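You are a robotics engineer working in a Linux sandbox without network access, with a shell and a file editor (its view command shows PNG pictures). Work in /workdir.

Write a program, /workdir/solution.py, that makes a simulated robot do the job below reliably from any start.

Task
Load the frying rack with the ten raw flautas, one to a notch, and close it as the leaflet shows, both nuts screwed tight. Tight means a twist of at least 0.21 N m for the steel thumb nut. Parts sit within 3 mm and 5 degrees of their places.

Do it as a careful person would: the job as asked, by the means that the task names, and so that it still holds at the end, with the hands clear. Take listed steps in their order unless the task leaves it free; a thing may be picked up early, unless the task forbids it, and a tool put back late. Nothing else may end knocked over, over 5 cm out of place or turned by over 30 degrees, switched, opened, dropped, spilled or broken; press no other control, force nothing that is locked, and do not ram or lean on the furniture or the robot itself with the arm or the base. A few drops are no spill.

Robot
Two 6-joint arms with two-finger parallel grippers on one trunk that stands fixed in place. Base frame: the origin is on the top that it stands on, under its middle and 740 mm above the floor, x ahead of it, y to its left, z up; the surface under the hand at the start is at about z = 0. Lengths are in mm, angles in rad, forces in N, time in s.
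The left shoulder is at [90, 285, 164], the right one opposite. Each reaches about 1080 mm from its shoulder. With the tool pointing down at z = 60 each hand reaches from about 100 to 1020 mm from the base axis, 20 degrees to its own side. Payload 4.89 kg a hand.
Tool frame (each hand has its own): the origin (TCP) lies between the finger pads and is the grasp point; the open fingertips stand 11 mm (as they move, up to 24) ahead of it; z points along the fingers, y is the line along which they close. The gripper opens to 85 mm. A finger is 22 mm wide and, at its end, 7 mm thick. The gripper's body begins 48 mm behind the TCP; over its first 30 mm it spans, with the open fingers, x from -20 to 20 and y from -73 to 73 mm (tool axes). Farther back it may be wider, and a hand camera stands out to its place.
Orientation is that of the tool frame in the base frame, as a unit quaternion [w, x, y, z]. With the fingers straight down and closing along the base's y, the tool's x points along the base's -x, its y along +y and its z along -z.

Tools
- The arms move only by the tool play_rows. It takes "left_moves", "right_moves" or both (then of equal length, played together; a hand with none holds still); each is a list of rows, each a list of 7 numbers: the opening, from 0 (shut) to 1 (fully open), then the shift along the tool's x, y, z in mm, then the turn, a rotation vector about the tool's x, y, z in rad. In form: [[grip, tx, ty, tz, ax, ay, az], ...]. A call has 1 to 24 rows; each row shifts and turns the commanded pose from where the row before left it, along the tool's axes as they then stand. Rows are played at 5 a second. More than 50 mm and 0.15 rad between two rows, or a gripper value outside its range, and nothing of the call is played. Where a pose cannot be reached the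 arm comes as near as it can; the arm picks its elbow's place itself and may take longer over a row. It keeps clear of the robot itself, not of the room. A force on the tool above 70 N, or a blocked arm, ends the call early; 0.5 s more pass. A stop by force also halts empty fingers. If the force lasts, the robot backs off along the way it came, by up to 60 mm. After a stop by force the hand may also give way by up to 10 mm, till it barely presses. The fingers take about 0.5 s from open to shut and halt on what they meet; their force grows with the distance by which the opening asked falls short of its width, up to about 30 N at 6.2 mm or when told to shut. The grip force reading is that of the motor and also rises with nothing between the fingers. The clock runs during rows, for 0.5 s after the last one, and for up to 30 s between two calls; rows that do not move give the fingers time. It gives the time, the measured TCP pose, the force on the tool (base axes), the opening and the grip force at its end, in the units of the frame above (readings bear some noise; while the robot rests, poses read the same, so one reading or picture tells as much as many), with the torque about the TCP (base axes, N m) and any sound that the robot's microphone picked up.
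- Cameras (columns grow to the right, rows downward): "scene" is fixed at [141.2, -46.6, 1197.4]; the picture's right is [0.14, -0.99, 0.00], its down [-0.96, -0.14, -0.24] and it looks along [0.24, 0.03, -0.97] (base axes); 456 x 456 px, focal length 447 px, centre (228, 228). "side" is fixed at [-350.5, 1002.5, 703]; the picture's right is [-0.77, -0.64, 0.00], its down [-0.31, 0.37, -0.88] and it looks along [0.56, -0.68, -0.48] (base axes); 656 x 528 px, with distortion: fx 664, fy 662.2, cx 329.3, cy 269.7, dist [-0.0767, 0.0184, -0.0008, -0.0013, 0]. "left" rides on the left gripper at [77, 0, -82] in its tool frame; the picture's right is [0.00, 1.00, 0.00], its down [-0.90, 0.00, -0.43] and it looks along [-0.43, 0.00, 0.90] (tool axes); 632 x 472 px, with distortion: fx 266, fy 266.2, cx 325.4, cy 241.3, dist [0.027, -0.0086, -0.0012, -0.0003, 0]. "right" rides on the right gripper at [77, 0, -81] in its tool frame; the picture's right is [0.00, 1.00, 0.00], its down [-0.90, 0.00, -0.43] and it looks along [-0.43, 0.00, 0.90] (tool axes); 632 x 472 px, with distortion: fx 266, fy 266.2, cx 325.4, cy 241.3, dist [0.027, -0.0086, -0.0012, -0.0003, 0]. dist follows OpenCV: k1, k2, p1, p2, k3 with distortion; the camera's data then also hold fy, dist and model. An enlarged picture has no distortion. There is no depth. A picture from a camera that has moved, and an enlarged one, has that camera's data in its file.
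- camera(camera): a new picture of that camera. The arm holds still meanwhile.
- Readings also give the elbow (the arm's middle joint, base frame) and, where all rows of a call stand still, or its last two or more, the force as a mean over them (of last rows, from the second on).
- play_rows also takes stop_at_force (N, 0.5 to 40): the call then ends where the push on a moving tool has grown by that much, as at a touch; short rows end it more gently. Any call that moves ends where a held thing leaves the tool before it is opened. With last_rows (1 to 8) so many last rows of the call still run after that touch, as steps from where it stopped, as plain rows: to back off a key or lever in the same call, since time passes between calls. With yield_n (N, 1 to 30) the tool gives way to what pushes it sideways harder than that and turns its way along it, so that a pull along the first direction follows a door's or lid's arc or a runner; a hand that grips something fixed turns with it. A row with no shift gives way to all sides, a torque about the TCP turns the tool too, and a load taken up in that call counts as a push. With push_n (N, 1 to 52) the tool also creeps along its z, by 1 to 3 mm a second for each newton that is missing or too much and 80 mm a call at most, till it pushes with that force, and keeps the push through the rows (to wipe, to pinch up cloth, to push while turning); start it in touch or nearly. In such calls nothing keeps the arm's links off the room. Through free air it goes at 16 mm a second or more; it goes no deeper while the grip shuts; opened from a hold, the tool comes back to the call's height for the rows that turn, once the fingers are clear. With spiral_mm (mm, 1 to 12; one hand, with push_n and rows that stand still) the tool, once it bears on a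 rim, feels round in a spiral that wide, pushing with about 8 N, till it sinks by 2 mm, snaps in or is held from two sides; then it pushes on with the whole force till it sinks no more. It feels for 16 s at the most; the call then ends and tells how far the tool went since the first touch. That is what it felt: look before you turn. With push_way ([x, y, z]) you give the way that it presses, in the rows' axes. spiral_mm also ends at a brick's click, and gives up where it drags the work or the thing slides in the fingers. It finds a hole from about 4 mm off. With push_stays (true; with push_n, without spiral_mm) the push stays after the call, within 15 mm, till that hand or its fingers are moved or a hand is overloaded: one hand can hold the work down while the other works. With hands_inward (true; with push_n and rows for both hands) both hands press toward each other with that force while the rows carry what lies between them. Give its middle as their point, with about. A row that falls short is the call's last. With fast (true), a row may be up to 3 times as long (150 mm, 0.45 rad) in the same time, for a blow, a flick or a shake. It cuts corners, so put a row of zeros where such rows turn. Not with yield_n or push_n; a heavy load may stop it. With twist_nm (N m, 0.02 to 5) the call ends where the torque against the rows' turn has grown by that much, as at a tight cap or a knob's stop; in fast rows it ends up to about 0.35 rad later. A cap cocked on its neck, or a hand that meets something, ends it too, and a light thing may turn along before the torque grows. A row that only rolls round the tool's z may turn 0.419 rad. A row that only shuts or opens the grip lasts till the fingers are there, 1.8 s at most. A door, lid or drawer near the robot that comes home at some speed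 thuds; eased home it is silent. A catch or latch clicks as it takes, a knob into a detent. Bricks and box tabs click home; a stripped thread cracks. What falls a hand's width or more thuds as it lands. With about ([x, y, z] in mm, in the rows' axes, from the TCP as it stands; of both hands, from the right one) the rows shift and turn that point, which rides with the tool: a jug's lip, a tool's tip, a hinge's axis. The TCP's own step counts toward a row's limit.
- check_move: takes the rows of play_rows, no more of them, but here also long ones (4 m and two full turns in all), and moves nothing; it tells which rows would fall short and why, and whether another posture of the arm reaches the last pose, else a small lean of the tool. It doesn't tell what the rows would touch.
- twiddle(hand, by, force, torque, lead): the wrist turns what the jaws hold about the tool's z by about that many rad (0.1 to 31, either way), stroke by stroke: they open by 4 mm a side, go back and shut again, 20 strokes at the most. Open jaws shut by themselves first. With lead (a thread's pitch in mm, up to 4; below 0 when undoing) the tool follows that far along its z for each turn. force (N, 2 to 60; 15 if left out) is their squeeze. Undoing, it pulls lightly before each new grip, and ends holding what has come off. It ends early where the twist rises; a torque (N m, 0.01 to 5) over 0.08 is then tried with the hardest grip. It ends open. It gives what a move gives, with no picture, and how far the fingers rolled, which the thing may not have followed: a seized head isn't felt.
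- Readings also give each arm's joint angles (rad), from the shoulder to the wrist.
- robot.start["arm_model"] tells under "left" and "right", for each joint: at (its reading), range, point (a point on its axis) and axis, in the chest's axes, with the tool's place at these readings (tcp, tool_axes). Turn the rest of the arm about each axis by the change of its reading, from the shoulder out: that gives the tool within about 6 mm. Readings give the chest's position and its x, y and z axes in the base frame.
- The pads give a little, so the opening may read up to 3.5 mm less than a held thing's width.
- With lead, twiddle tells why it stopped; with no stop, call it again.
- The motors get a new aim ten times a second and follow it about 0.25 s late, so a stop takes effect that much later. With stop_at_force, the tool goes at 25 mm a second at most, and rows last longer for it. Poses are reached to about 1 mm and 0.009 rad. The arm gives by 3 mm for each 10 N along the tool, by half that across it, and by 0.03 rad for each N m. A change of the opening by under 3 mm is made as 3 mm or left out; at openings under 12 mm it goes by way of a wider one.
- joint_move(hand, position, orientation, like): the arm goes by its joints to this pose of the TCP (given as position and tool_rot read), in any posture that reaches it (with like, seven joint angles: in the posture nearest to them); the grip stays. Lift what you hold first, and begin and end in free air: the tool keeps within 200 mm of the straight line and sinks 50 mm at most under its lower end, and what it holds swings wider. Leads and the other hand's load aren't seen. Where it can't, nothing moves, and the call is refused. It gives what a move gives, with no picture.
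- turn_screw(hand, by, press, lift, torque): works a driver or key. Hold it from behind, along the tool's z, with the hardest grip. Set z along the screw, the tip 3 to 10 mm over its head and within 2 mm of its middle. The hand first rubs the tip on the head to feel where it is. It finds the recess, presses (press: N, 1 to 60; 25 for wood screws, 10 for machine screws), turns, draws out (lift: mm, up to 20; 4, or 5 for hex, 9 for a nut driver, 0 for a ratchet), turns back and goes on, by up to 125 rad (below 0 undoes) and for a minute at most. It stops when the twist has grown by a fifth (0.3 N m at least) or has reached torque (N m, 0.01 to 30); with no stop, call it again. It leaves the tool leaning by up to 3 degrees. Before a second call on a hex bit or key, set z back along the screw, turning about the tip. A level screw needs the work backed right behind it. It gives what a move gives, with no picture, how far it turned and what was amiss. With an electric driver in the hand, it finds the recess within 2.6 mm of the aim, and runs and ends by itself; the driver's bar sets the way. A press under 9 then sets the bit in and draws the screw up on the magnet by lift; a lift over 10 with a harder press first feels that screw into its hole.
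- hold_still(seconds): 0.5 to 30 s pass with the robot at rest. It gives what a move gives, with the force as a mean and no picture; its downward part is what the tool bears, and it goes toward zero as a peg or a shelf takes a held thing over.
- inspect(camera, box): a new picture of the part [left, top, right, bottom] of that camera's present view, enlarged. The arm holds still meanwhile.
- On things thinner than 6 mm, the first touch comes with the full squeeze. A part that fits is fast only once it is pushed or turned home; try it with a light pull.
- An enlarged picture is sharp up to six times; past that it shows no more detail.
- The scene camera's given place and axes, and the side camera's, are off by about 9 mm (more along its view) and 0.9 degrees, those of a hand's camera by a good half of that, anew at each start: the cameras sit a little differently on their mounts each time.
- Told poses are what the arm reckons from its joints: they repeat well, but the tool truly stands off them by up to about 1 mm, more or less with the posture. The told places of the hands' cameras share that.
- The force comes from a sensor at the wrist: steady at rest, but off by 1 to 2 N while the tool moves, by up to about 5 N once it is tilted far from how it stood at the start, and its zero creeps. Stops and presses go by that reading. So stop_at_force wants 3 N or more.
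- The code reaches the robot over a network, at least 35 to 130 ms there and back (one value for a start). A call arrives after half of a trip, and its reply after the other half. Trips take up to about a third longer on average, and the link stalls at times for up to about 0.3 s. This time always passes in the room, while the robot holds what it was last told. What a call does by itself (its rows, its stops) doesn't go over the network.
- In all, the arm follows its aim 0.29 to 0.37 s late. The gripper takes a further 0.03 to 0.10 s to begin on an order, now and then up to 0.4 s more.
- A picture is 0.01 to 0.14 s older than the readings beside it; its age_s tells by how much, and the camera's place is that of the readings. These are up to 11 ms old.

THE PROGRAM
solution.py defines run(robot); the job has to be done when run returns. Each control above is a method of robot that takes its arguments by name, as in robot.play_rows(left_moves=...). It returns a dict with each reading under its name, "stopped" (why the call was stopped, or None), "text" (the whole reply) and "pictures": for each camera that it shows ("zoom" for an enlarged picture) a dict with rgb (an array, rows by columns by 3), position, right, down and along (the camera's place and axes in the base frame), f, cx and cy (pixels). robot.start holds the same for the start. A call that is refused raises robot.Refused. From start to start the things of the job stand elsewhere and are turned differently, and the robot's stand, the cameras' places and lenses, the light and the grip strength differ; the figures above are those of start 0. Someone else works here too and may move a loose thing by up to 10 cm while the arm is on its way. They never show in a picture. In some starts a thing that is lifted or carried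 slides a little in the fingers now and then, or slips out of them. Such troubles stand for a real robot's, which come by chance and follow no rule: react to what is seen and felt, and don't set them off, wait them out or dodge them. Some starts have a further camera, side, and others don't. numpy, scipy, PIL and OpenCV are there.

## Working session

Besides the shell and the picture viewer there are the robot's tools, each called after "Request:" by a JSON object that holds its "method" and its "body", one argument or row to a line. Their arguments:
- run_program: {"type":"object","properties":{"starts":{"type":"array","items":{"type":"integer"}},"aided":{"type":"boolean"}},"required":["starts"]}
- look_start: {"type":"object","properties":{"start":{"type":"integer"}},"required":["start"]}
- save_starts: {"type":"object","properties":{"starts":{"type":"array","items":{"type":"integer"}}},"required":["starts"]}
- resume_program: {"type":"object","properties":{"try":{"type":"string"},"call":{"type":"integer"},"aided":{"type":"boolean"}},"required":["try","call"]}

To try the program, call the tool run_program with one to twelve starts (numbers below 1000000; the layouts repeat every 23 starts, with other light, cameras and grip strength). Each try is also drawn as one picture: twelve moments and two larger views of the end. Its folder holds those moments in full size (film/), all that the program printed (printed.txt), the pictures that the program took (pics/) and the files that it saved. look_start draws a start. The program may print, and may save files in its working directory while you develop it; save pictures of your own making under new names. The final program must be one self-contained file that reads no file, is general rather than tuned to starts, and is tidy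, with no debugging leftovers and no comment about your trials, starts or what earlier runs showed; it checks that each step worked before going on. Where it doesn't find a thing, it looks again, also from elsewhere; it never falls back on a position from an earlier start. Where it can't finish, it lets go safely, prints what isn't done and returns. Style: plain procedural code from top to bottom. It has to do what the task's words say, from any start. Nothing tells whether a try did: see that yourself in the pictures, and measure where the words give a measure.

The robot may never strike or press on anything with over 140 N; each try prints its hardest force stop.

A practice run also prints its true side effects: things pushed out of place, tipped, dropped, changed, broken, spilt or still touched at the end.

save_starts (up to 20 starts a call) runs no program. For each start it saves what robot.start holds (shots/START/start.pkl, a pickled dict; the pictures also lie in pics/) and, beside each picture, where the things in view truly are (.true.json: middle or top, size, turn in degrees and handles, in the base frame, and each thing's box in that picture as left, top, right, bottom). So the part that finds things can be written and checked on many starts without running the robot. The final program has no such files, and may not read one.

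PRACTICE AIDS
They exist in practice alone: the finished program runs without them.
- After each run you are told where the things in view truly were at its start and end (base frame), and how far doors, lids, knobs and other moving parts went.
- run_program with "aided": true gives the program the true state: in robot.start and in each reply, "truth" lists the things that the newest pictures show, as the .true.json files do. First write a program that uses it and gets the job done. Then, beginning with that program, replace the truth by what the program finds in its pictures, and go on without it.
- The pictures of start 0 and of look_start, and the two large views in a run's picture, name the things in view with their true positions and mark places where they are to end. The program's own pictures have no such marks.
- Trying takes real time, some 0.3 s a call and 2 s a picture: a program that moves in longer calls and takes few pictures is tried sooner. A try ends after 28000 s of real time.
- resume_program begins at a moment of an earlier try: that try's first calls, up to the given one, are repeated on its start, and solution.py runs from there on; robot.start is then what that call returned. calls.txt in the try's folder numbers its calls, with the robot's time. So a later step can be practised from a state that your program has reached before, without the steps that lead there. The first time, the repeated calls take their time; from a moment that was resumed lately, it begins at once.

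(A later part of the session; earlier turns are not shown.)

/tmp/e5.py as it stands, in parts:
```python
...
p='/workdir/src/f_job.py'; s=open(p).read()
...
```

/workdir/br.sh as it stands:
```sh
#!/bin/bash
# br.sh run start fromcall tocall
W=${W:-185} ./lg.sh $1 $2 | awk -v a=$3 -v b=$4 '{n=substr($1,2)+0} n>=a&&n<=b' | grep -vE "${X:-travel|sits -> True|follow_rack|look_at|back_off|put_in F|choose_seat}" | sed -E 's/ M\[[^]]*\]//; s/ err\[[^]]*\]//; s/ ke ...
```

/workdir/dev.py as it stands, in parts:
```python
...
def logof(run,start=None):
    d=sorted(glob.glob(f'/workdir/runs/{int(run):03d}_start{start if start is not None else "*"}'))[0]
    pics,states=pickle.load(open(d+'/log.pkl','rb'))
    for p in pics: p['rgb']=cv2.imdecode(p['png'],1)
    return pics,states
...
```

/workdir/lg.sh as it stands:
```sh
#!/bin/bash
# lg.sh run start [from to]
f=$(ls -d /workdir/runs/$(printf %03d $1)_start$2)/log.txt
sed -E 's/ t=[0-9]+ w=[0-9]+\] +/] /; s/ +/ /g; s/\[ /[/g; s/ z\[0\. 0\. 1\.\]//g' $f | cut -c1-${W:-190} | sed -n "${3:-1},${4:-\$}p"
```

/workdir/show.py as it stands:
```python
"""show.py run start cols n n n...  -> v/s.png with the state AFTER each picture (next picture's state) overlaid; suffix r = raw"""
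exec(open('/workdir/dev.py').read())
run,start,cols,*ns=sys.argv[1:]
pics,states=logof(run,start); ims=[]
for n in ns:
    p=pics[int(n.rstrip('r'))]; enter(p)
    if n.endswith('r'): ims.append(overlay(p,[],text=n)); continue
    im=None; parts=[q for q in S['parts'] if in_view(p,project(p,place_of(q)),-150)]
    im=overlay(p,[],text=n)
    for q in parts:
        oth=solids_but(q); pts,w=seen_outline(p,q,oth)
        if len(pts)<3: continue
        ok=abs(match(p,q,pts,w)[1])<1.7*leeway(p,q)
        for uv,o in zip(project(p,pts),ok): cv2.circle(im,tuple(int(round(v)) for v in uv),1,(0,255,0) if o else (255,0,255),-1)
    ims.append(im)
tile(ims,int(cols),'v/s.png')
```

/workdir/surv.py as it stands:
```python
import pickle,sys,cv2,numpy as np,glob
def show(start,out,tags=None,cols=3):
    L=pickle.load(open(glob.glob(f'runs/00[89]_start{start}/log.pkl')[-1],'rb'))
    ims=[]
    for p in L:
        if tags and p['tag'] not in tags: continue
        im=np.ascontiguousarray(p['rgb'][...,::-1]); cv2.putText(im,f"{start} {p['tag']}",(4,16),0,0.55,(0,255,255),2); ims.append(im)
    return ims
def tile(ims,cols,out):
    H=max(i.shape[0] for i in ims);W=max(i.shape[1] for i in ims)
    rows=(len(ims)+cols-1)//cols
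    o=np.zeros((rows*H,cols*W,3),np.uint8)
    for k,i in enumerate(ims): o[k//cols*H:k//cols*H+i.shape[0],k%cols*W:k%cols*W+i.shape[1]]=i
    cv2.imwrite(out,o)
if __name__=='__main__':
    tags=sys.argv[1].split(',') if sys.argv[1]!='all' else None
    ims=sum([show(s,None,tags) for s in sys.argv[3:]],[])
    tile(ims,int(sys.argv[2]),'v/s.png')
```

View /workdir/v/s.png

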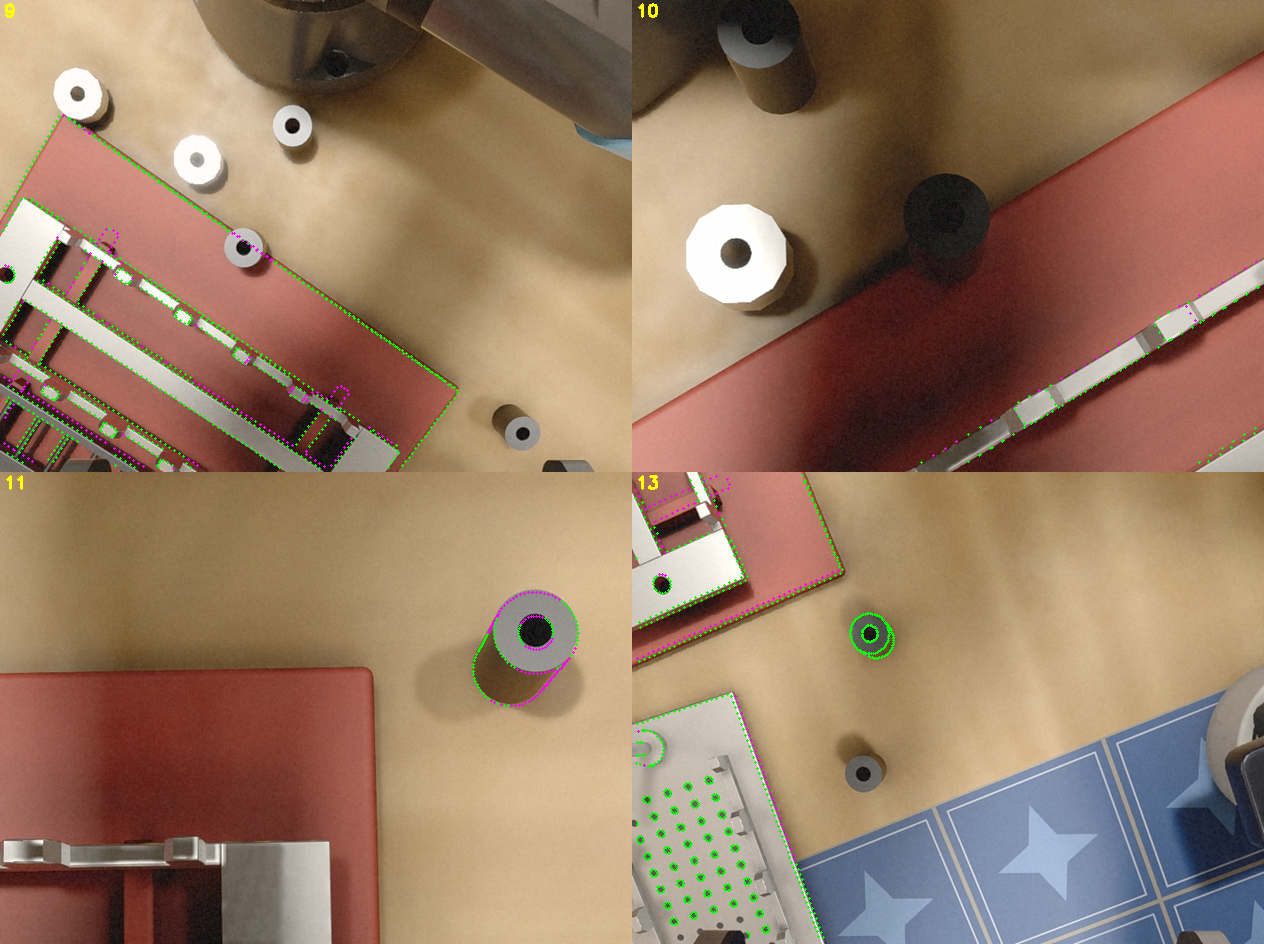

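```bash
cd /workdir && grep -n DROP runs/026_start154/log.txt | cut -c1-150; W=200 ./br.sh 26 154 330 620 | grep -v "spacer" | head -100
```

```text
282:[354 t=479 w=659]    DROP flauta[307.  158.5 153.5] yaw0.9 z[0. 0. 1.] L0.86 share 0.09
329:[404 t=565 w=774]    DROP flauta[373.5 -35.9 153.4] yaw-4.7 z[-0. -0.  1.] L0.77 share 0.93
377:[454 t=643 w=881]    DROP flauta[343.9 114.5 154.4] yaw-1.9 z[0.01 0.   1.  ] L0.84 share 0.53
[336] calibrate -> [1.69 3.13 5.55] [-3.93 -3.11 -14.45] base[383.5 -24.3 0.4] yaw84.9 L0.00
[340] candidates -> flauta 8: [289. 187. 20.]0.88 [289. 187. 20.]0.88 [288. 234. 21.]0.87 [288. 234. 21.]0.87 [287. 281. 20.]0.86 [287. 281. 21.]0.85 [438. 191. 20.]0.84 [434. 379. 19.]0.82 [434. 379.
[340] ==== FILL flauta [-81. 0. 25.5]
[341] set_opening -> 37.2 None at [406.4 271.1 356.9] F[0.7 0.3 -0.4] w36.8 g0.1
[342] choose_grip -> left [flauta[289.1 186.6 20. ] yaw1.7 z[-0. -0. 1.] L0.88, T[315.2 187.4 38.9] yaw0.03 lean[-0.01 0.26], 23.20]
[345] refit -> True [pic82] flauta[288.5 185.9 18.9] yaw1.5 z[-0. -0. 1.] L0.89
[346] feel -> False at [326.7 187.8 81.4] F[0.9 0.6 0.1] w36.8 g0.0
[347] refit -> True [pic82, pic83] flauta[288.5 186. 18.7] yaw1.5 z[-0. -0. 1.] L0.86
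[349] feel -> False at [314.9 187.1 37.4] F[0.6 0.6 0.2] w36.8 g0.1
[350] set_opening -> 21.7 None at [314.9 187.1 37.5] F[0.5 0.6 0.4] w23.5 g3.9
[354] DROP flauta[307. 158.5 153.5] yaw0.9 L0.86 share 0.09
[355] SOUND heard thud
[355] set_opening -> 31.2 None at [333.5 159. 172.6] F[0.4 0.6 -0.2] w31.3 g0.1
[356] set_opening -> 21.7 None at [333.5 159. 172.6] F[0.4 0.8 -0.2] w21.2 g0.1
[357] put_in raised Setback the flauta left the fingers
[357] forget flauta[307. 158.5 154. ] yaw1.0 L0.86
[359] ==== FILL flauta [-81. 0. 25.5]
[363] candidates -> flauta 8: [308. 167. 20.]0.91 [291. 167. 20.]0.55 [253. -48. 20.]0.47
[367] note flauta[308.2 166.8 19.8] yaw0.3 L0.91 -> True ['flauta[308.3 166.9 19.5] yaw0.2 L0.86', 'flauta[308.3 166.9 19.5] yaw0.3 z[0.01 -0. 1. ] L0.86']
[368] set_opening -> 37.2 None at [295.9 67.8 193.2] F[-0.1 -0.1 0.6] w37.1 g0.0
[369] choose_grip -> left [flauta[308.3 166.9 19.5] yaw0.2 L0.86, T[334.4 167. 38.3] yaw0.00 lean[-0. 0.26], 23.20]
[372] refit -> True [pic86] flauta[307.9 166.9 18. ] yaw-0.1 z[0. -0. 1.] L0.86
[373] feel -> False at [345.3 166.9 81.2] F[0.8 0.8 0.2] w37.1 g0.1
[374] refit -> True [pic86, pic87] flauta[307.8 166.8 18.1] yaw-0.1 z[0.01 -0. 1. ] L0.82
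[376] feel -> False at [333.6 167.1 37.3] F[0.4 0.4 0.5] w37.1 g0.1
[377] set_opening -> 21.7 None at [333.6 167.1 37.4] F[0.2 0.5 0.4] w23.5 g5.1
[382] look_in_hand -> True pic88 [20.02 0.03 25.35] rot[257. 0. -966.]
[384] feel -> False at [402.5 -107.2 69.9] F[0.6 0.7 -0.5] w23.5 g4.8
[385] look_in_hand -> True pic89 [20.06 0.09 25.36] rot[257. 0. -966.]
[387] feel -> False at [402.7 -107.4 45.3] F[0.4 0.6 -0.3] w23.5 g4.5
[388] set_opening -> 28.2 None at [402.7 -107.4 45.3] F[0.5 0.6 0.1] w28.1 g0.1
[389] ==== FILL flauta [-40.5 0. 25.5]
[390] ==== FILL flauta [-40.5 0. 25.5]
[391] set_opening -> 37.2 None at [402.5 -107.2 115.6] F[0.5 0.4 -0.2] w37.1 g0.1
[392] choose_grip -> left [flauta[284.5 375.2 19.7] yaw1.4 L0.78, T[310.5 375.8 38.5] yaw0.02 lean[-0.01 0.26], 23.20]
[395] refit -> True [pic91] flauta[283.9 375. 19. ] yaw1.3 z[-0. -0. 1.] L0.79
[396] feel -> False at [322.7 376. 81.3] F[0.7 0.5 0.2] w37.1 g0.0
[397] refit -> True [pic91, pic92] flauta[283.9 374.9 18.7] yaw1.3 L0.77
[399] feel -> False at [310.8 376.3 36.3] F[0.2 0.1 0.2] w37.1 g0.0
[400] set_opening -> 21.7 None at [310.8 376.3 36.4] F[0.4 0.5 0.4] w23.5 g5.1
[404] DROP flauta[373.5 -35.9 153.4] yaw-4.7 z[-0. -0. 1.] L0.77 share 0.93
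[405] SOUND heard thud
[405] set_opening -> 31.2 None at [400.2 -38.1 171.2] F[0.4 0.4 -0.5] w30.7 g0.1
[406] set_opening -> 21.7 None at [400.2 -38.1 171.2] F[0.6 0.7 -0.5] w22.0 g0.0
[407] put_in raised Setback the flauta left the fingers
[407] forget flauta[373.5 -35.9 153.3] yaw-4.7 z[-0. -0. 1.] L0.77
[409] ==== FILL flauta [-40.5 0. 25.5]
[413] candidates -> flauta 8: [377. -24. 24.]0.82 [436. 182. 35.]0.77 [358. -23. 23.]0.39
[417] note flauta[377. -24.2 23.6] yaw175.3 z[-0. 0. 1.] L0.82 -> True ['flauta[377.2 -24.1 25. ] yaw175.2 z[0. -0. 1.] L0.78', 'flauta[377.2 -24.1 25. ] yaw175.3 z[0.01 -0.01 1. ] L0.78']
[418] set_opening -> 37.2 None at [349.5 -120. 196.4] F[-0.2 -0.4 0.4] w36.8 g0.1
[419] choose_grip -> left [flauta[377.2 -24.1 25. ] yaw175.2 z[0. -0. 1.] L0.78, T[403.2 -26.3 43.8] yaw-0.08 lean[0.02 0.26], 23.20]
[422] refit -> True [pic95] flauta[377. -24.2 23.2] yaw175.3 z[0. -0. 1.] L0.82
[423] feel -> False at [415.1 -27.7 85.2] F[0.7 0.7 -0.1] w36.8 g0.0
[424] refit -> True [pic95, pic96] flauta[376.8 -24.2 22.7] yaw175.3 z[0. -0. 1.] L0.81
[426] feel -> False at [402.8 -26.8 41.6] F[0.6 0.5 -0.2] w36.8 g0.1
[427] set_opening -> 21.7 None at [402.8 -26.8 41.6] F[0.9 0.8 0. ] w23.5 g3.6
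[432] look_in_hand -> True pic97 [20.67 -0.02 24.95] rot[257. 0. -966.]
[434] feel -> False at [405.9 -67.2 69.3] F[0.4 0.5 -0.7] w23.5 g3.6
[435] look_in_hand -> True pic98 [20.83 -0.01 24.99] rot[257. 0. -966.]
[437] feel -> False at [405.8 -67.2 44.2] F[0.8 0.5 -0.8] w23.5 g3.4
[438] set_opening -> 28.2 None at [405.8 -67.1 44.2] F[0.3 0.5 -0.1] w28.1 g0.1
[439] ==== FILL flauta [0. 0. 25.5]
[440] ==== FILL flauta [0. 0. 25.5]
[441] set_opening -> 37.2 None at [406.2 -67.2 114.1] F[0.9 0.4 -0.3] w37.1 g0.1
[442] choose_grip -> left [flauta[286.9 281.1 20.5] yaw1.8 L0.86, T[313. 281.9 39.3] yaw0.03 lean[-0.01 0.26], 23.20]
[445] refit -> True [pic100] flauta[286.2 280.6 19.6] yaw1.5 L0.90
[446] feel -> False at [324.1 282.3 81.7] F[0.5 0.6 0.1] w37.1 g0.2
[447] refit -> True [pic100, pic101] flauta[286.1 280.3 19.1] yaw1.4 L0.84
[449] feel -> False at [312.9 281.1 38.3] F[0.6 0.7 0.3] w37.1 g0.1
[450] set_opening -> 21.7 None at [313.1 282.1 38.3] F[0.8 0.6 0.3] w23.5 g5.7
[454] DROP flauta[343.9 114.5 154.4] yaw-1.9 z[0.01 0. 1. ] L0.84 share 0.53
[455] SOUND heard thud
[455] set_opening -> 31.2 None at [371. 113.7 173.5] F[0.9 0.7 -0.1] w31.3 g0.0
[456] set_opening -> 21.7 None at [371. 113.7 173.4] F[0.8 0.7 0. ] w22.0 g0.0
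[457] put_in raised Setback the flauta left the fingers
[457] forget flauta[343.9 114.6 154.3] yaw-1.9 z[0.01 0. 1. ] L0.84
[459] ==== FILL flauta [0. 0. 25.5]
[463] candidates -> flauta 8: [352. 130. 16.]0.83 [352. 130. 16.]0.82 [354. 130. 21.]0.71 [294. -165. 22.]0.41 [293. -167. 19.]0.41 [293. -166. 20.]0.39
[467] note flauta[351.8 130.1 15.6] yaw175.0 z[-0. 0. 1.] L0.83 -> True ['flauta[352.2 130.1 11.6] yaw175.1 z[-0.01 0. 1. ] L0.80', 'flauta[352. 130.1 11.6] yaw174.8 z[-0.05 0. 1. ] L0.82']
[468] set_opening -> 37.2 None at [340.6 30.9 188.8] F[0. -0.3 -0.1] w37.1 g0.1
[469] choose_grip -> left [flauta[352.2 130.1 11.6] yaw175.1 z[-0.01 0. 1. ] L0.80, T[320.8 132.8 29.1] yaw3.06 lean[-0.04 -0.51], 23.20]
[472] refit -> True [pic104] flauta[351.9 129.6 11.6] yaw175.0 z[-0.01 0. 1. ] L0.79
[473] feel -> False at [299.3 134.7 68.2] F[-1.2 0.2 0.4] w37.1 g0.0
[474] refit -> True [pic104, pic105] flauta[352. 129.5 11.2] yaw175.1 z[-0.02 0. 1. ] L0.76
[476] feel -> True at [319.6 132.7 33.3] F[-0.8 0.2 1. ] w37.1 g0.0
[478] ==== FILL flauta [0. 0. 25.5]
[479] choose_grip -> left [flauta[352. 129.5 11.2] yaw175.1 z[-0.02 0. 1. ] L0.76, T[320.5 132.2 28.5] yaw3.06 lean[-0.04 -0.51], 23.20]
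[482] refit -> True [pic106] flauta[352.1 129.9 11.3] yaw174.9 z[-0.02 0. 1. ] L0.79
[483] feel -> False at [299.7 133.9 68.3] F[-0.9 0.5 0.2] w37.1 g0.0
[484] refit -> True [pic106, pic107] flauta[352.1 129.7 11. ] yaw175.1 z[-0.02 0. 1. ] L0.75
[486] feel -> True at [318.1 132.6 33.1] F[-0.8 0.2 1.2] w37.1 g0.3
[488] ==== FILL flauta [0. 0. 25.5]
[489] choose_grip -> left [flauta[352.1 129.7 11. ] yaw175.1 z[-0.02 0. 1. ] L0.75, T[320.6 132.5 28.2] yaw3.06 lean[-0.04 -0.52], 23.20]
[492] refit -> True [pic108] flauta[351.9 129.8 11. ] yaw175.0 z[-0.02 0. 1. ] L0.78
[493] feel -> False at [298.6 134.2 67.2] F[-1.3 0.4 0.3] w37.1 g0.0
[494] refit -> True [pic108, pic109] flauta[352. 129.7 10.8] yaw175.1 z[-0.03 0. 1. ] L0.78
[496] feel -> True at [318.1 132.2 33.2] F[-0.3 0.1 1.6] w37.1 g0.1
[498] ==== FILL flauta [0. 0. 25.5]
[499] choose_grip -> left [flauta[352. 129.7 10.8] yaw175.1 z[-0.03 0. 1. ] L0.78, T[320.3 132.5 28.2] yaw3.06 lean[-0.04 -0.52], 23.20]
[499] drag flauta[352. 129.7 10.8] yaw175.1 z[-0.03 0. 1. ] L0.78
```

```bash
cd /workdir && python3 show.py 26 154 2 81 102 103 105
```

```text
(no output)
```

View /workdir/v/s.png

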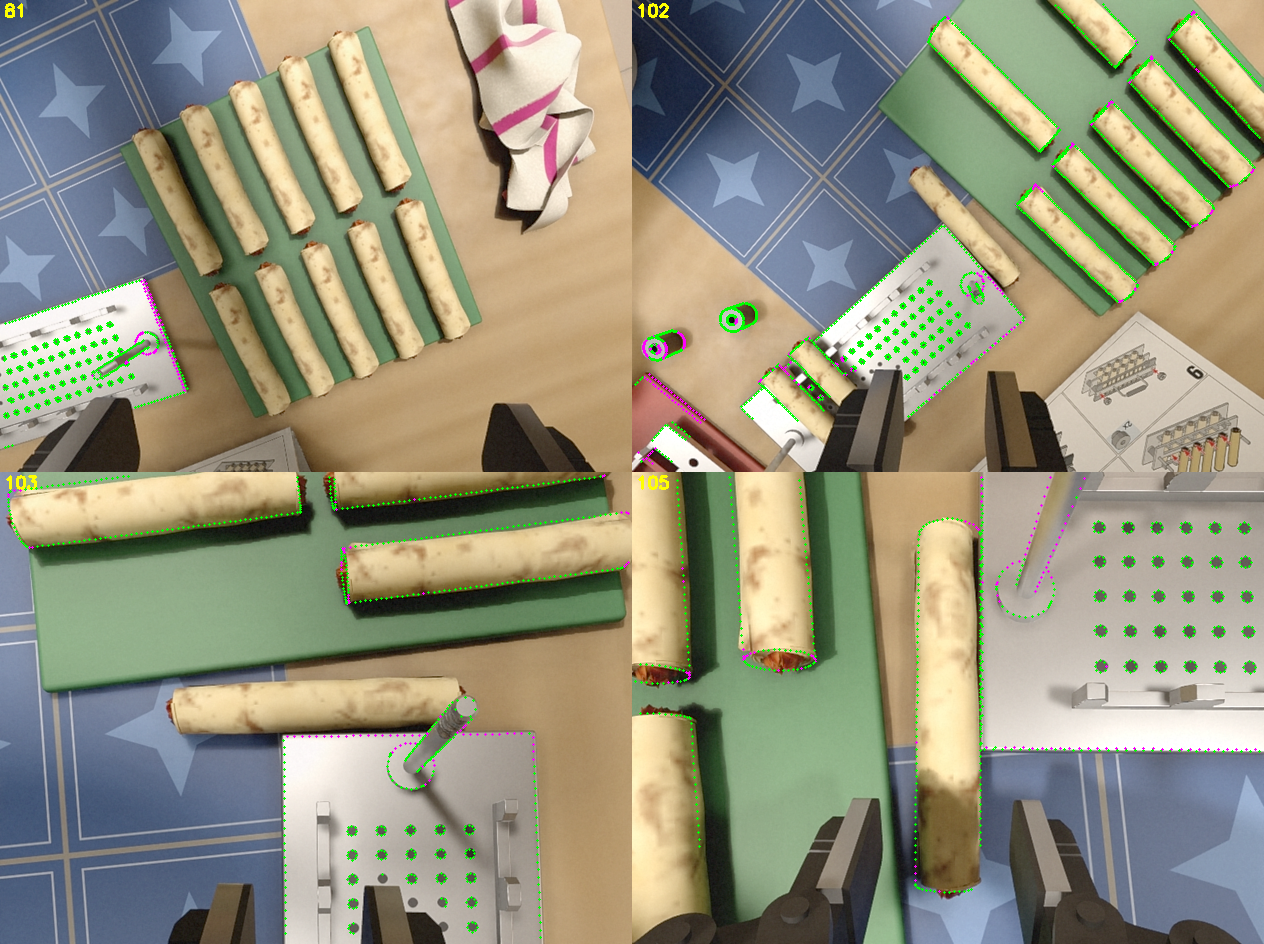

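```bash
cd /workdir && W=200 ./br.sh 26 141 75 260 | grep -v "spacer" | grep -v set_opening | head -70
```

```text
[76] calibrate -> [3.27 -1.21 2.09] [1.28 8.69 -0.11] base[367.5 80.1 -0.1] yaw84.1 L0.00
[80] candidates -> flauta 8: [285. 464. 21.]0.89 [285. 464. 20.]0.89 [284. 464. 20.]0.88 [285. 371. 20.]0.87 [285. 371. 20.]0.87 [285. 324. 20.]0.85 [285. 324. 21.]0.85 [285. 324. 21.]0.85 [286. 277. 
[80] ==== FILL flauta [-81. 0. 25.5]
[82] choose_grip -> left [flauta[286.1 276.7 22. ] yaw0.3 L0.83, T[312.2 276.9 40.8] yaw0.01 lean[-0. 0.26], 23.20]
[85] refit -> True [pic19] flauta[285.1 276.6 20.1] yaw0.2 L0.87
[86] feel -> False at [323.3 277.4 82.7] F[-0.4 1. 0.3] w37.6 g0.0
[87] refit -> True [pic19, pic20] flauta[285.1 276.3 19.7] yaw0.1 z[0.01 0. 1. ] L0.86
[89] feel -> False at [311.1 277.4 37.8] F[0. 0.7 0.1] w37.6 g0.0
[94] DROP flauta[321.6 162.1 152.6] yaw-2.3 z[0.01 -0.01 1. ] L0.86 share 0.39
[95] SOUND heard thud
[97] put_in raised Setback the flauta left the fingers
[97] forget flauta[321.6 162.2 152.8] yaw-2.3 z[0.01 -0.01 1. ] L0.86
[99] ==== FILL flauta [-81. 0. 25.5]
[103] candidates -> flauta 8: [309. 179. 17.]0.84 [405. 231. 20.]0.59 [397. 231. 20.]0.43
[107] note flauta[308.7 178.6 16.9] yaw151.5 z[-0. 0. 1.] L0.84 -> True ['flauta[309.3 179.1 16.7] yaw154.1 z[-0.02 0.01 1. ] L0.76', 'flauta[308.6 178.5 20.6] yaw151.5 z[-0.14 0.08 0.99] L0.84']
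[109] choose_grip -> left [flauta[309.3 179.1 16.7] yaw154.1 z[-0.02 0.01 1. ] L0.76, T[281.9 192.4 34.7] yaw-0.45 lean[-0.01 -0.02], 23.20]
[112] refit -> True [pic23] flauta[307.7 178.3 24.4] yaw152.5 z[-0.03 0.02 1. ] L0.68
[113] feel -> False at [279.6 193.9 86.7] F[-0.1 0.8 -0.1] w37.2 g0.0
[114] refit -> True [pic23, pic24] flauta[307.8 178.4 25.5] yaw152.5 z[-0.04 0.02 1. ] L0.62
[116] feel -> False at [280.9 193.7 42.5] F[0. 0.4 -0.2] w37.2 g0.0
[118] forget flauta[306.5 180.1 77.9] yaw152.5 z[-0.04 0.02 1. ] L0.62
[120] ==== FILL flauta [-81. 0. 25.5]
[124] candidates -> flauta 8: [307. 179. 19.]0.85 [404. 231. 20.]0.56 [237. 49. 20.]0.54
[128] note flauta[306.8 178.5 18.7] yaw152.5 z[-0. 0. 1.] L0.85 -> True ['flauta[307.5 179.3 17.7] yaw154.7 z[-0.02 0.01 1. ] L0.70', 'flauta[306.9 178.7 21.6] yaw152.0 z[-0.16 0.07 0.98] L0.82']
[130] choose_grip -> left [flauta[306.9 178.7 21.6] yaw152.0 z[-0.16 0.07 0.98] L0.82, T[277.8 193.9 34.8] yaw-0.49 lean[-0.07 -0.16], 23.20]
[133] refit -> True [pic27] flauta[308.1 177.8 23.5] yaw153.1 z[-0.06 0.02 1. ] L0.66
[134] feel -> False at [277.7 193.1 85.9] F[-0.3 0.3 0.2] w37.2 g0.0
[135] refit -> True [pic27, pic28] flauta[307.8 177.9 24.2] yaw153.2 z[-0.06 0.02 1. ] L0.65
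[137] feel -> False at [280.3 192.7 41.5] F[-0.5 0.3 -0.3] w37.2 g0.0
[139] set_down
[140] look_in_hand -> True pic29 [-25.68 -0.07 20.12] rot[4. 0. -1000.]
[144] feel -> False at [283.5 189.9 49.4] F[0. 0.5 -0.6] w22.8 g2.8
[145] feel -> True at [283.5 190.2 42.1] F[0.5 -0.1 0.3] w22.8 g2.1
[147] ==== FILL flauta [-81. 0. 25.5]
[149] choose_grip -> left [flauta[307.5 178.2 23.5] yaw152.9 z[-0.06 0.02 1. ] L0.65, T[279.7 192.1 40.3] yaw-0.47 lean[-0.02 -0.06], 23.20]
[152] refit -> True [pic30] flauta[309.4 176.6 25.3] yaw153.8 z[-0.07 0.02 1. ] L0.68
[153] feel -> False at [277.3 191. 86.9] F[0.4 0.1 0. ] w37.2 g0.0
[154] refit -> True [pic30, pic31] flauta[309.9 176.3 25.6] yaw153.9 z[-0.06 0.01 1. ] L0.64
[156] feel -> False at [280.8 189.1 41.7] F[-0.2 0.6 -0.4] w37.2 g0.0
[158] set_down
[159] look_in_hand -> True pic32 [-30.77 -0.03 17.99] rot[-0. 0. -1000.]
[163] feel -> False at [279.2 192.6 45.7] F[0.4 1.1 -0.6] w22.8 g2.7
[164] feel -> True at [279.1 192.7 41.4] F[0.8 0.3 0.5] w22.8 g3.3
[166] ==== FILL flauta [-81. 0. 25.5]
[168] choose_grip -> left [flauta[307.5 178.4 25.2] yaw152.9 z[-0.06 0.01 1. ] L0.64, T[279.7 192.3 42.1] yaw-0.47 lean[-0.01 -0.06], 23.20]
[171] refit -> True [pic33] flauta[306.2 178.2 25. ] yaw154.4 z[-0.06 0.02 1. ] L0.70
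[172] feel -> False at [274.4 192.6 86.9] F[0.5 0.2 0.7] w37.6 g0.0
[173] refit -> True [pic33, pic34] flauta[306.9 177.8 25.3] yaw154.4 z[-0.06 0.01 1. ] L0.63
[175] feel -> False at [277.8 191.6 41.9] F[0.6 0. -0.1] w37.6 g0.1
[177] forget flauta[305.4 178.2 77.7] yaw154.4 z[-0.06 0.01 1. ] L0.63
[179] ==== FILL flauta [-81. 0. 25.5]
[183] candidates -> flauta 8: [306. 178. 19.]0.85 [306. 178. 19.]0.85 [404. 231. 20.]0.56 [403. 231. 21.]0.56 [237. 49. 20.]0.53
[187] note flauta[306.4 177.7 18.8] yaw154.0 z[-0. 0. 1.] L0.85 -> True ['flauta[307. 178.5 17.9] yaw156.3 z[-0.01 0.01 1. ] L0.73', 'flauta[306.4 177.9 21.9] yaw153.7 z[-0.16 0.07 0.98] L0.81']
[189] choose_grip -> left [flauta[307. 178.5 17.9] yaw156.3 z[-0.01 0.01 1. ] L0.73, T[279.3 190.7 36. ] yaw-0.41 lean[-0.01 -0.01], 23.20]
[192] refit -> True [pic37] flauta[306.2 177.7 24.4] yaw154.8 z[-0.02 0.01 1. ] L0.66
[193] feel -> False at [277.1 191.6 87.7] F[0.3 0.5 0. ] w37.6 g0.1
[194] refit -> True [pic37, pic38] flauta[306. 177.7 25.5] yaw154.8 z[-0.03 0.02 1. ] L0.63
[196] feel -> False at [277.8 191.5 43.7] F[-0.2 0.4 0.6] w37.6 g0.1
[200] ==== FILL flauta [-81. 0. 25.5]
[201] choose_grip -> left [flauta[306. 177.7 25.5] yaw154.8 z[-0.03 0.02 1. ] L0.63, T[278.3 190.8 43. ] yaw-0.44 lean[-0.02 -0.03], 23.20]
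[204] refit -> True [pic39] flauta[305.4 177.5 25.8] yaw155.3 z[-0.04 0.02 1. ] L0.68
[205] feel -> False at [276.1 191.3 88.4] F[-0.2 0. -0.1] w37.6 g0.0
[206] refit -> True [pic39, pic40] flauta[305.8 177.4 26. ] yaw155.4 z[-0.03 0.02 1. ] L0.65
[208] feel -> False at [278.2 190.1 42.9] F[0. 0.5 0.1] w37.6 g0.1
[212] ==== FILL flauta [-81. 0. 25.5]
[213] choose_grip -> left [flauta[305.8 177.4 26. ] yaw155.4 z[-0.03 0.02 1. ] L0.65, T[277.8 190.1 43.5] yaw-0.43 lean[-0.02 -0.03], 23.20]
[216] refit -> True [pic41] flauta[304.5 177.3 26.4] yaw156.3 z[-0.04 0.02 1. ] L0.71
[217] feel -> False at [275.4 190.1 88.4] F[0.1 0.2 -0.1] w37.2 g0.1
[218] refit -> True [pic41, pic42] flauta[304.9 177.1 26.4] yaw156.4 z[-0.04 0.02 1. ] L0.61
[220] feel -> False at [277.4 188.5 43.7] F[-0.3 1.1 -0.2] w37.2 g0.1
```

```bash
cd /workdir && python3 show.py 26 141 2 21 22 23 24
```

```text
(no output)
```

View /workdir/v/s.png

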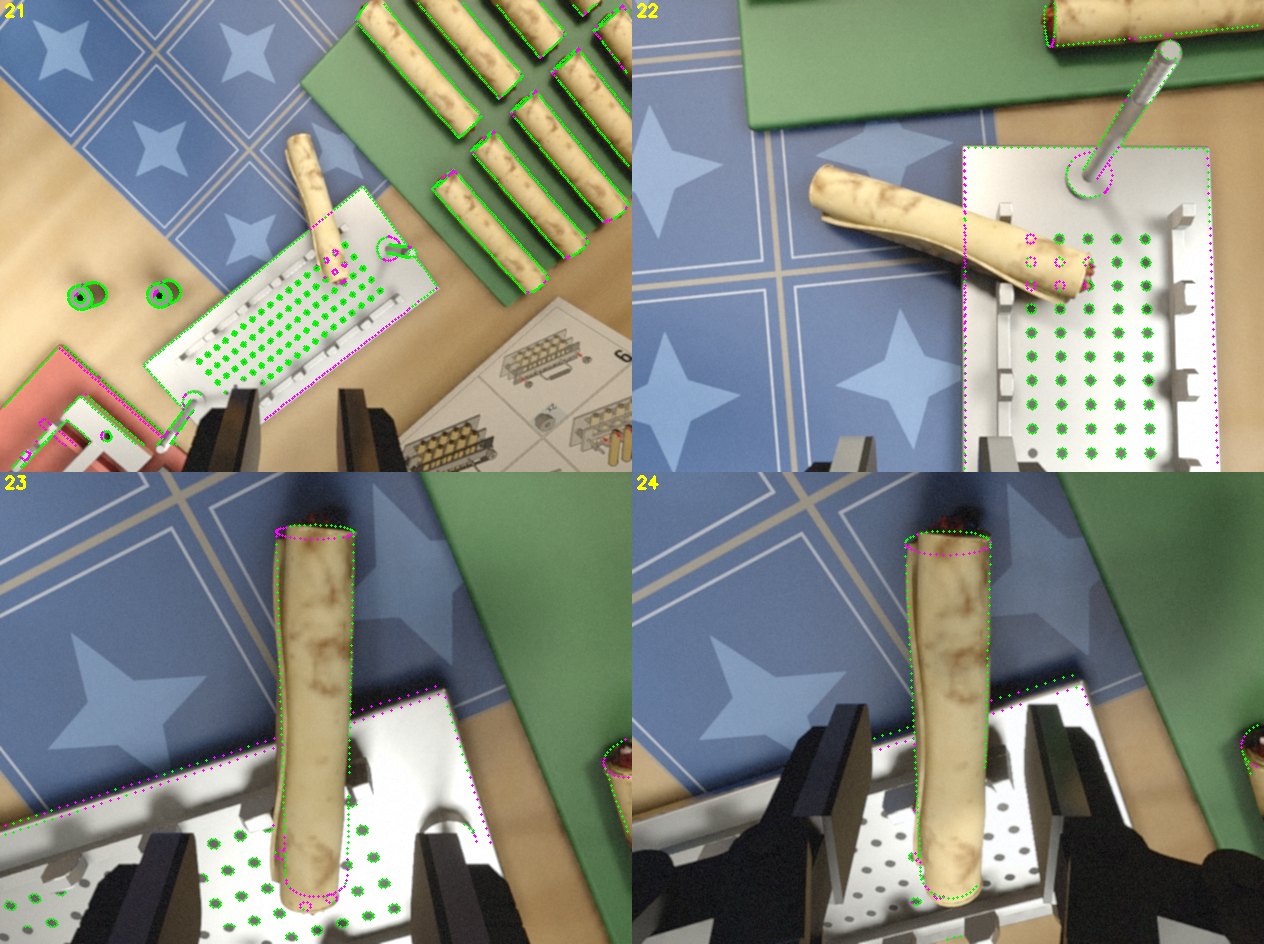

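```bash
cd /workdir && grep -n -E "DROP|raised" runs/026_start139/log.txt | cut -c1-150; W=230 ./br.sh 26 139 1280 1420 | grep -v set_opening | head -60
```

```text
593:[684 t=908 w=1247]    DROP flauta[380.5 175.5 151.2] yaw-46.7 z[-0.04  0.04  1.  ] L0.84 share 0.54
596:[687 t=912 w=1251]  put_in raised Setback the flauta left the fingers
950:[1065 t=1899 w=2778]    DROP tier[ 316.  -302.   142.3] yaw102.1 z[ 0.01 -0.    1.  ] L0.70 share 0.12
954:[1068 t=1903 w=2783]  put_in raised Setback the tier left the fingers
1027:[1144 t=2026 w=2958]    DROP flauta[355.2 124.6 152.1] yaw-48.1 z[-0.04  0.04  1.  ] L0.80 share 0.55
1030:[1147 t=2030 w=2961]  put_in raised Setback the flauta left the fingers
1228:[1353 t=2399 w=3603]    DROP grid[ 394.1 -228.6  142. ] yaw122.0 z[0. 0. 1.] L0.65 share 0.33
1231:[1356 t=2403 w=3607]  put_in raised Setback the grid left the fingers
1289:[1416 t=2513 w=4044]  follow_rack raised Setback the rack isn't where it was
1338:[1480 t=2713 w=4408]  find_rack raised GiveUp the rack isn't to be found
[1292] look_in_hand -> True pic280 [-4.84 -0.02 21.23] rot[-619. -0. -786.]
[1293] feel -> False at [202.9 -36.9 156.3] F[0.9 -0.9 -1.8] w20.4 g30.1
[1294] look_in_hand -> True pic281 [-4.74 -0.07 21.04] rot[-618. -0. -786.]
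[1296] feel -> False at [203.1 -36.1 144.1] F[2. 0.2 -0.5] w20.4 g29.7
[1297] feel -> False at [202.8 -36. 140. ] F[0.1 -1.3 -1.3] w20.4 g29.2
[1298] feel -> False at [203.1 -36. 121.4] F[0.8 -0.2 -1.3] w20.4 g29.8
[1299] feel -> False at [203. -35.7 116.9] F[0.7 -0.6 -1.2] w20.4 g30.3
[1300] feel -> False at [203.3 -35.8 113.5] F[0.3 -1. -1.5] w20.4 g29.2
[1301] feel -> False at [203.3 -35.7 84.4] F[0.9 -0.4 -1.5] w20.4 g29.5
[1301] slide_down -> height 4.2
[1303] ==== FILL spacer [122. 0. 66.5]
[1304] ==== FILL spacer [122. 0. 66.5]
[1307] choose_grip -> right [spacer[195. -345.7 9.8] yaw-2.3 z[1. -0.04 0. ] L0.58, T[207.1 -346.2 27.5] yaw-0.04 lean[0.03 0.7 ], 22]
[1310] refit -> True [pic283] spacer[194.7 -345.6 9. ] yaw-2.2 z[1. -0.04 0. ] L0.88
[1311] feel -> False at [235. -347.4 61.6] F[1. 0.2 -0.1] w37.6 g0.1
[1312] refit -> True [pic283, pic284] spacer[194.9 -345.7 9.4] yaw-2.1 z[1. -0.04 0. ] L0.64
[1314] feel -> False at [206.6 -345.5 27.9] F[1.2 -0.1 -0.5] w37.6 g0.0
[1321] look_in_hand -> True pic285 [-3. -0.03 21.87] rot[-764. 0. -645.]
[1322] feel -> False at [455.3 -13.6 154.7] F[0.9 -1. -0.7] w20.4 g29.9
[1323] look_in_hand -> True pic286 [-3.04 -0.1 21.91] rot[-764. -0. -646.]
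[1325] feel -> False at [455.2 -12.4 142.8] F[1. -0.3 -1.6] w20.4 g30.2
[1326] feel -> False at [455.2 -12.5 138.3] F[0.9 -1.3 -1.1] w20.4 g29.7
[1327] feel -> False at [454.9 -12.3 120.6] F[0.7 -0.3 -0.5] w20.4 g30.0
[1328] feel -> True at [455.3 -12.1 117.1] F[0.7 -0.4 -0.5] w20.4 g29.7
[1329] rub False at [455.6 -12.2 117. ] F[-0.3 0.3 3. ] w20.4 g29.6 [0.6 0.7 1.42]
[1330] rub False at [455.4 -11.9 117. ] F[-0.3 0.2 2.9] w20.4 g29.6 [0.4 1. 1.42]
[1331] rub False at [455.1 -12.4 115.6] F[0.4 -0.9 -0.8] w20.4 g29.2 [0.1 0.5 0.02]
[1332] feel -> False at [455.1 -12.4 115.6] F[0.2 -1.1 -1.1] w20.4 g29.7
[1333] feel -> False at [455.2 -12. 111.8] F[1. -0.3 -0.8] w20.4 g29.3
[1334] feel -> True at [455. -12.5 89. ] F[0.6 0.1 -1.2] w20.4 g29.7
[1335] rub False at [455.1 -12. 87.4] F[-0.1 -0.1 -1.1] w20.4 g29.4 [0.12 0.9 -0.04]
[1336] feel -> False at [455. -12.4 85. ] F[0.8 0. -1.7] w20.4 g29.8
[1336] slide_down -> height 6.4
[1338] ==== FILL grid [0. 0. 81.5]
[1339] ==== FILL grid [0. 0. 81.5]
[1341] choose_grip -> right [grid[420. -346.3 18.1] yaw89.9 L0.82, T[397.5 -346.3 36.1] yaw-0.00 lean[-0. -0.], 44.40]
[1344] refit -> True [pic288] grid[420.5 -345.6 19.1] yaw90.0 L0.65
[1345] feel -> False at [398.2 -345.8 82.2] F[0.7 -1.1 -0.5] w54.8 g0.1
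[1346] refit -> True [pic288, pic289] grid[420.6 -345.6 19.1] yaw90.0 L0.65
[1348] feel -> True at [398.6 -345.8 38. ] F[0.9 -0.5 -0.2] w54.4 g0.0
[1353] DROP grid[394.1 -228.6 142. ] yaw122.0 L0.65 share 0.33
[1356] put_in raised Setback the grid left the fingers
[1356] forget grid[394. -228.6 142. ] yaw122.0 L0.65
[1358] ==== FILL grid [0. 0. 81.5]
[1362] candidates -> grid 20: [397. -206. 19.]0.59 [403. -228. 19.]0.59 [408. -246. 17.]0.55 [392. -186. 17.]0.53 [413. -266. 19.]0.49 [387. -166. 14.]0.48
[1366] note grid[397. -205.7 18.8] yaw104.6 L0.59 -> True ['grid[397. -205.6 15. ] yaw104.3 L0.44', 'grid[397. -205.8 13.2] yaw104.6 z[-0.04 0.1 0.99] L0.54']
[1368] choose_grip -> right [grid[397. -205.8 13.2] yaw104.6 z[-0.04 0.1 0.99] L0.54, T[418.1 -198.3 31.4] yaw0.25 lean[-0.1 -0.04], 44.40]
[1371] refit -> True [pic292] grid[397.9 -205.6 12.2] yaw104.7 z[-0.04 0.11 0.99] L0.56
[1372] feel -> False at [418.5 -193.3 74.7] F[0.4 -0.9 -1.1] w54.8 g0.1
[1373] refit -> True [pic292, pic293] grid[397.9 -205.5 12.7] yaw104.7 z[-0.04 0.11 0.99] L0.51
[1375] feel -> False at [419.7 -197.7 31.5] F[-0.1 -0.1 2.1] w54.4 g0.2
[1381] look_in_hand -> True pic294 [22.61 -0.16 18.15] rot[-3. 3. -1000.]
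[1382] feel -> False at [325.2 15.3 145.1] F[-0.2 -0.6 -3.6] w44.8 g29.2
[1383] look_in_hand -> True pic295 [22.6 -0.31 18.16] rot[-7. 1. -1000.]
[1385] feel -> False at [325.1 14.8 134.2] F[0.2 -1.2 -2.4] w44.8 g29.6
[1386] feel -> False at [325. 14.9 130.2] F[-0.6 -0.7 -1.2] w44.8 g28.7
[1387] rub False at [325.5 14.6 129.1] F[-0.3 -0.8 -4. ] w44.8 g29.4 [0.92 0.31 0.35]
[1388] feel -> False at [324.4 14.8 129.1] F[-0.2 -0.4 -4.1] w44.8 g29.0
[1389] feel -> True at [324.5 15. 128. ] F[0.3 -0.5 -4. ] w44.8 g28.9
[1390] rub False at [324.5 15.2 127.3] F[-0.2 -0.8 -4.2] w44.8 g29.3 [0.03 0.94 0.83]
```

```bash
cd /workdir && grep -n -E "DROP|raised|drag|set_down" runs/026_start147/log.txt | cut -c1-170
```

```text
92:[131 t=193 w=276]    DROP flauta[413.4 -42.6 154.6] yaw-6.1 z[-0.  0.  1.] L0.81 share 0.70
95:[134 t=197 w=280]  put_in raised Setback the flauta left the fingers
202:[243 t=375 w=547]    DROP flauta[417.7 -37.6 153.3] yaw-9.1 z[ 0. -0.  1.] L0.89 share 0.96
206:[246 t=378 w=551]  put_in raised Setback the flauta left the fingers
228:[267 t=406 w=593]    DROP spacer[ 382.1 -247.4  156.7] yaw4.9 z[-0.01  0.    1.  ] L0.93 share 0.95
232:[270 t=410 w=597]  put_in raised Setback the spacer left the fingers
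1688:[1804 t=2480 w=3862]    DROP spacer[ 307.4 -166.   157.5] yaw51.6 z[-0.01 -0.01  1.  ] L0.97 share 0.32
1692:[1807 t=2484 w=3866]  put_in raised Setback the spacer left the fingers
2114:[2226 t=3112 w=5096]    travel raised Setback play_rows was refused: row 6 steps farther than a row can; nothing moved
2115:[2226 t=3112 w=5096]  look_at raised Setback play_rows was refused: row 6 steps farther than a row can; nothing moved
2983:[3108 t=4489 w=7561]    DROP tier[ 318.8 -429.4  142. ] yaw100.9 z[-0.01  0.    1.  ] L0.77 share 0.06
2987:[3111 t=4492 w=7566]  put_in raised Setback the tier left the fingers
3001:[3127 t=4508 w=7593]  drag tier[ 320.  -428.9   21.7] yaw100.9 z[-0.09  0.01  1.  ] L0.72
3019:[3149 t=4536 w=7633]  drag tier[ 320.  -428.9   21.7] yaw100.9 z[-0.09  0.01  1.  ] L0.72
3143:[3275 t=4732 w=7947]  set_down
3159:[3294 t=4758 w=7985]  set_down
3175:[3313 t=4783 w=8024]  set_down
3191:[3332 t=4809 w=8059]  set_down
3207:[3351 t=4835 w=8096]  set_down
3223:[3370 t=4861 w=8135]  set_down
3239:[3389 t=4886 w=8168]  set_down
3387:[3555 t=5183 w=8603]  drag flauta[436.4  87.9  16.7] yaw-0.1 z[0.01 0.   1.  ] L0.79
```

```bash
cd /workdir && W=200 X="travel|back_off|choose_seat" ./br.sh 26 139 1390 1480 | grep -v set_opening | head -60; python3 - <<'E'
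exec(open('/workdir/dev.py').read())
pics,states=logof(26,139)
print([(p['n'],p['call']) for p in pics[288:]])
E
```

```text
[1390] rub False at [324.5 15.2 127.3] F[-0.2 -0.8 -4.2] w44.8 g29.3 [0.03 0.94 0.83]
[1391] feel -> True at [324.5 15.1 125.7] F[-0.1 -0.6 -3.6] w44.8 g29.1
[1392] rub False at [324.7 14.5 124.8] F[-0.3 -0.1 -3.1] w44.8 g29.1 [0.33 0.26 0.59]
[1393] feel -> True at [324.7 14.4 117.8] F[0.3 0.1 -2.7] w44.4 g28.3
[1394] rub False at [324.3 14.3 117.3] F[2. -1.1 -0.2] w44.4 g27.9 [0.03 0. 1.1 ]
[1395] rub False at [324.8 14.6 117.1] F[-1.1 -0.8 -0.8] w44.4 g27.5 [0.53 0.3 0.9 ]
[1396] rub False at [324.8 14.7 116.7] F[1.7 -1.8 1.1] w44.4 g27.7 [0.53 0.4 0.5 ]
[1397] rub False at [324.4 15. 116.7] F[1.8 -1.2 -0.3] w44.4 g27.3 [0.13 0.7 0.5 ]
[1398] rub False at [325.8 15.1 117.1] F[4. 0.4 -2.9] w44.4 g27.7 [1.53 0.8 0.9 ]
[1399] feel -> True at [326. 15.1 115.9] F[3.6 -0.3 -3.6] w44.4 g27.5
[1400] rub False at [326.2 14.5 114.9] F[5.6 -0.5 -3.9] w44.0 g27.3 [1.53 0.08 0.56]
[1401] feel -> True at [326.2 14.7 114. ] F[1.5 -0.5 -3.1] w44.0 g27.5
[1402] rub False at [326.7 15. 113.3] F[0.2 0.2 -1.9] w44.0 g27.2 [1.43 0.57 0.83]
[1403] feel -> False at [326.7 15. 113.2] F[1. -0.3 -0.7] w44.0 g27.0
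[1404] rub False at [326.9 14.6 112.8] F[0.2 -1.3 -2.7] w44.0 g27.0 [1.67 0.07 1.08]
[1405] feel -> False at [326.7 14.4 112.6] F[0.7 -0.3 -1.7] w44.0 g26.9
[1406] feel -> True at [326.7 14.2 109.6] F[0.6 0. -2.5] w44.0 g26.6
[1407] rub False at [326.7 14.2 108.8] F[1.6 0.6 -0.8] w44.0 g26.8 [1.52 -0.24 0.62]
[1408] rub False at [326.7 13.9 108.6] F[-0.2 -0.2 -2.4] w43.6 g26.2 [1.52 -0.54 0.42]
[1409] feel -> True at [326.7 13.9 108.3] F[0. -0.6 -3.1] w43.6 g26.8
[1410] rub False at [326.7 13.8 108.4] F[0. -1.3 -1.1] w43.6 g26.2 [1.62 -0.69 1.49]
[1411] rub False at [326.5 14.2 108.1] F[-0.1 0.2 -1.2] w43.6 g26.8 [1.42 -0.29 1.19]
[1412] rub False at [326. 14. 107.3] F[0.5 -0.4 -3.5] w43.6 g26.3 [0.92 -0.49 0.39]
[1413] feel -> True at [326. 13.9 107.1] F[0.6 -0.6 -3.1] w43.6 g25.9
[1413] slide_down -> height 7.0
[1415] ==== FILL handle [0. 0. 89.5]
[1416] follow_rack raised Setback the rack isn't where it was
[1418] ==== FILL handle [0. 0. 89.5]
[1418] find_rack
[1422] look_at -> pic297 [327.29 -8.03 0. ]
[1422] candidates -> base 0: [371. -4. 3.]0.40 [356. -7. 3.]0.37 [332. -9. 2.]0.37 [286. -14. -3.]0.35 [307. -11. -3.]0.33 [307. -11. -3.]0.33
[1426] look_at -> pic298 [480. -138.03 0. ]
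[1426] candidates -> base 0: 
[1430] look_at -> pic299 [480. 121.97 0. ]
[1430] candidates -> base 0: 
[1434] look_at -> pic300 [327.29 -268.03 0. ]
[1434] candidates -> base 0: 
[1440] look_at -> pic301 [327.29 251.97 0. ]
[1440] candidates -> base 0: 
[1444] look_at -> pic302 [101.09 -138.03 0. ]
[1444] candidates -> base 0: 
[1448] look_at -> pic303 [101.09 121.97 0. ]
[1448] candidates -> base 0: 
[1452] look_at -> pic304 [327.29 -8.03 0. ]
[1452] candidates -> base 0: [388. -4. 2.]0.40 [327. -9. 2.]0.38 [350. -8. 2.]0.37 [391. -4. 5.]0.36 [304. -12. -3.]0.35 [371. -6. 3.]0.34
[1456] look_at -> pic305 [480. -138.03 0. ]
[1456] candidates -> base 0: 
[1460] look_at -> pic306 [480. 121.97 0. ]
[1460] candidates -> base 0: 
[1466] look_at -> pic307 [327.29 -268.03 0. ]
[1466] candidates -> base 0: 
[1472] look_at -> pic308 [327.29 251.97 0. ]
[1472] candidates -> base 0: 
[1476] look_at -> pic309 [101.09 -138.03 0. ]
[1476] candidates -> base 0: 
[1480] look_at -> pic310 [101.09 121.97 0. ]
[1480] candidates -> base 0: 
[1480] find_rack raised GiveUp the rack isn't to be found
[(288, 1344), (289, 1346), (290, 1362), (291, 1366), (292, 1371), (293, 1373), (294, 1381), (295, 1383), (296, 1416), (297, 1422), (298, 1426), (299, 1430), (300, 1434), (301, 1440), (302, 1444), (303, 1448), (304, 1452), (305, 1456), (306, 1460), (307, 1466), (308, 1472), (309, 1476), (310, 1480)]
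```

```bash
cd /workdir && python3 show.py 26 139 3 290 291 293 295 296 297r
```

```text
(no output)
```

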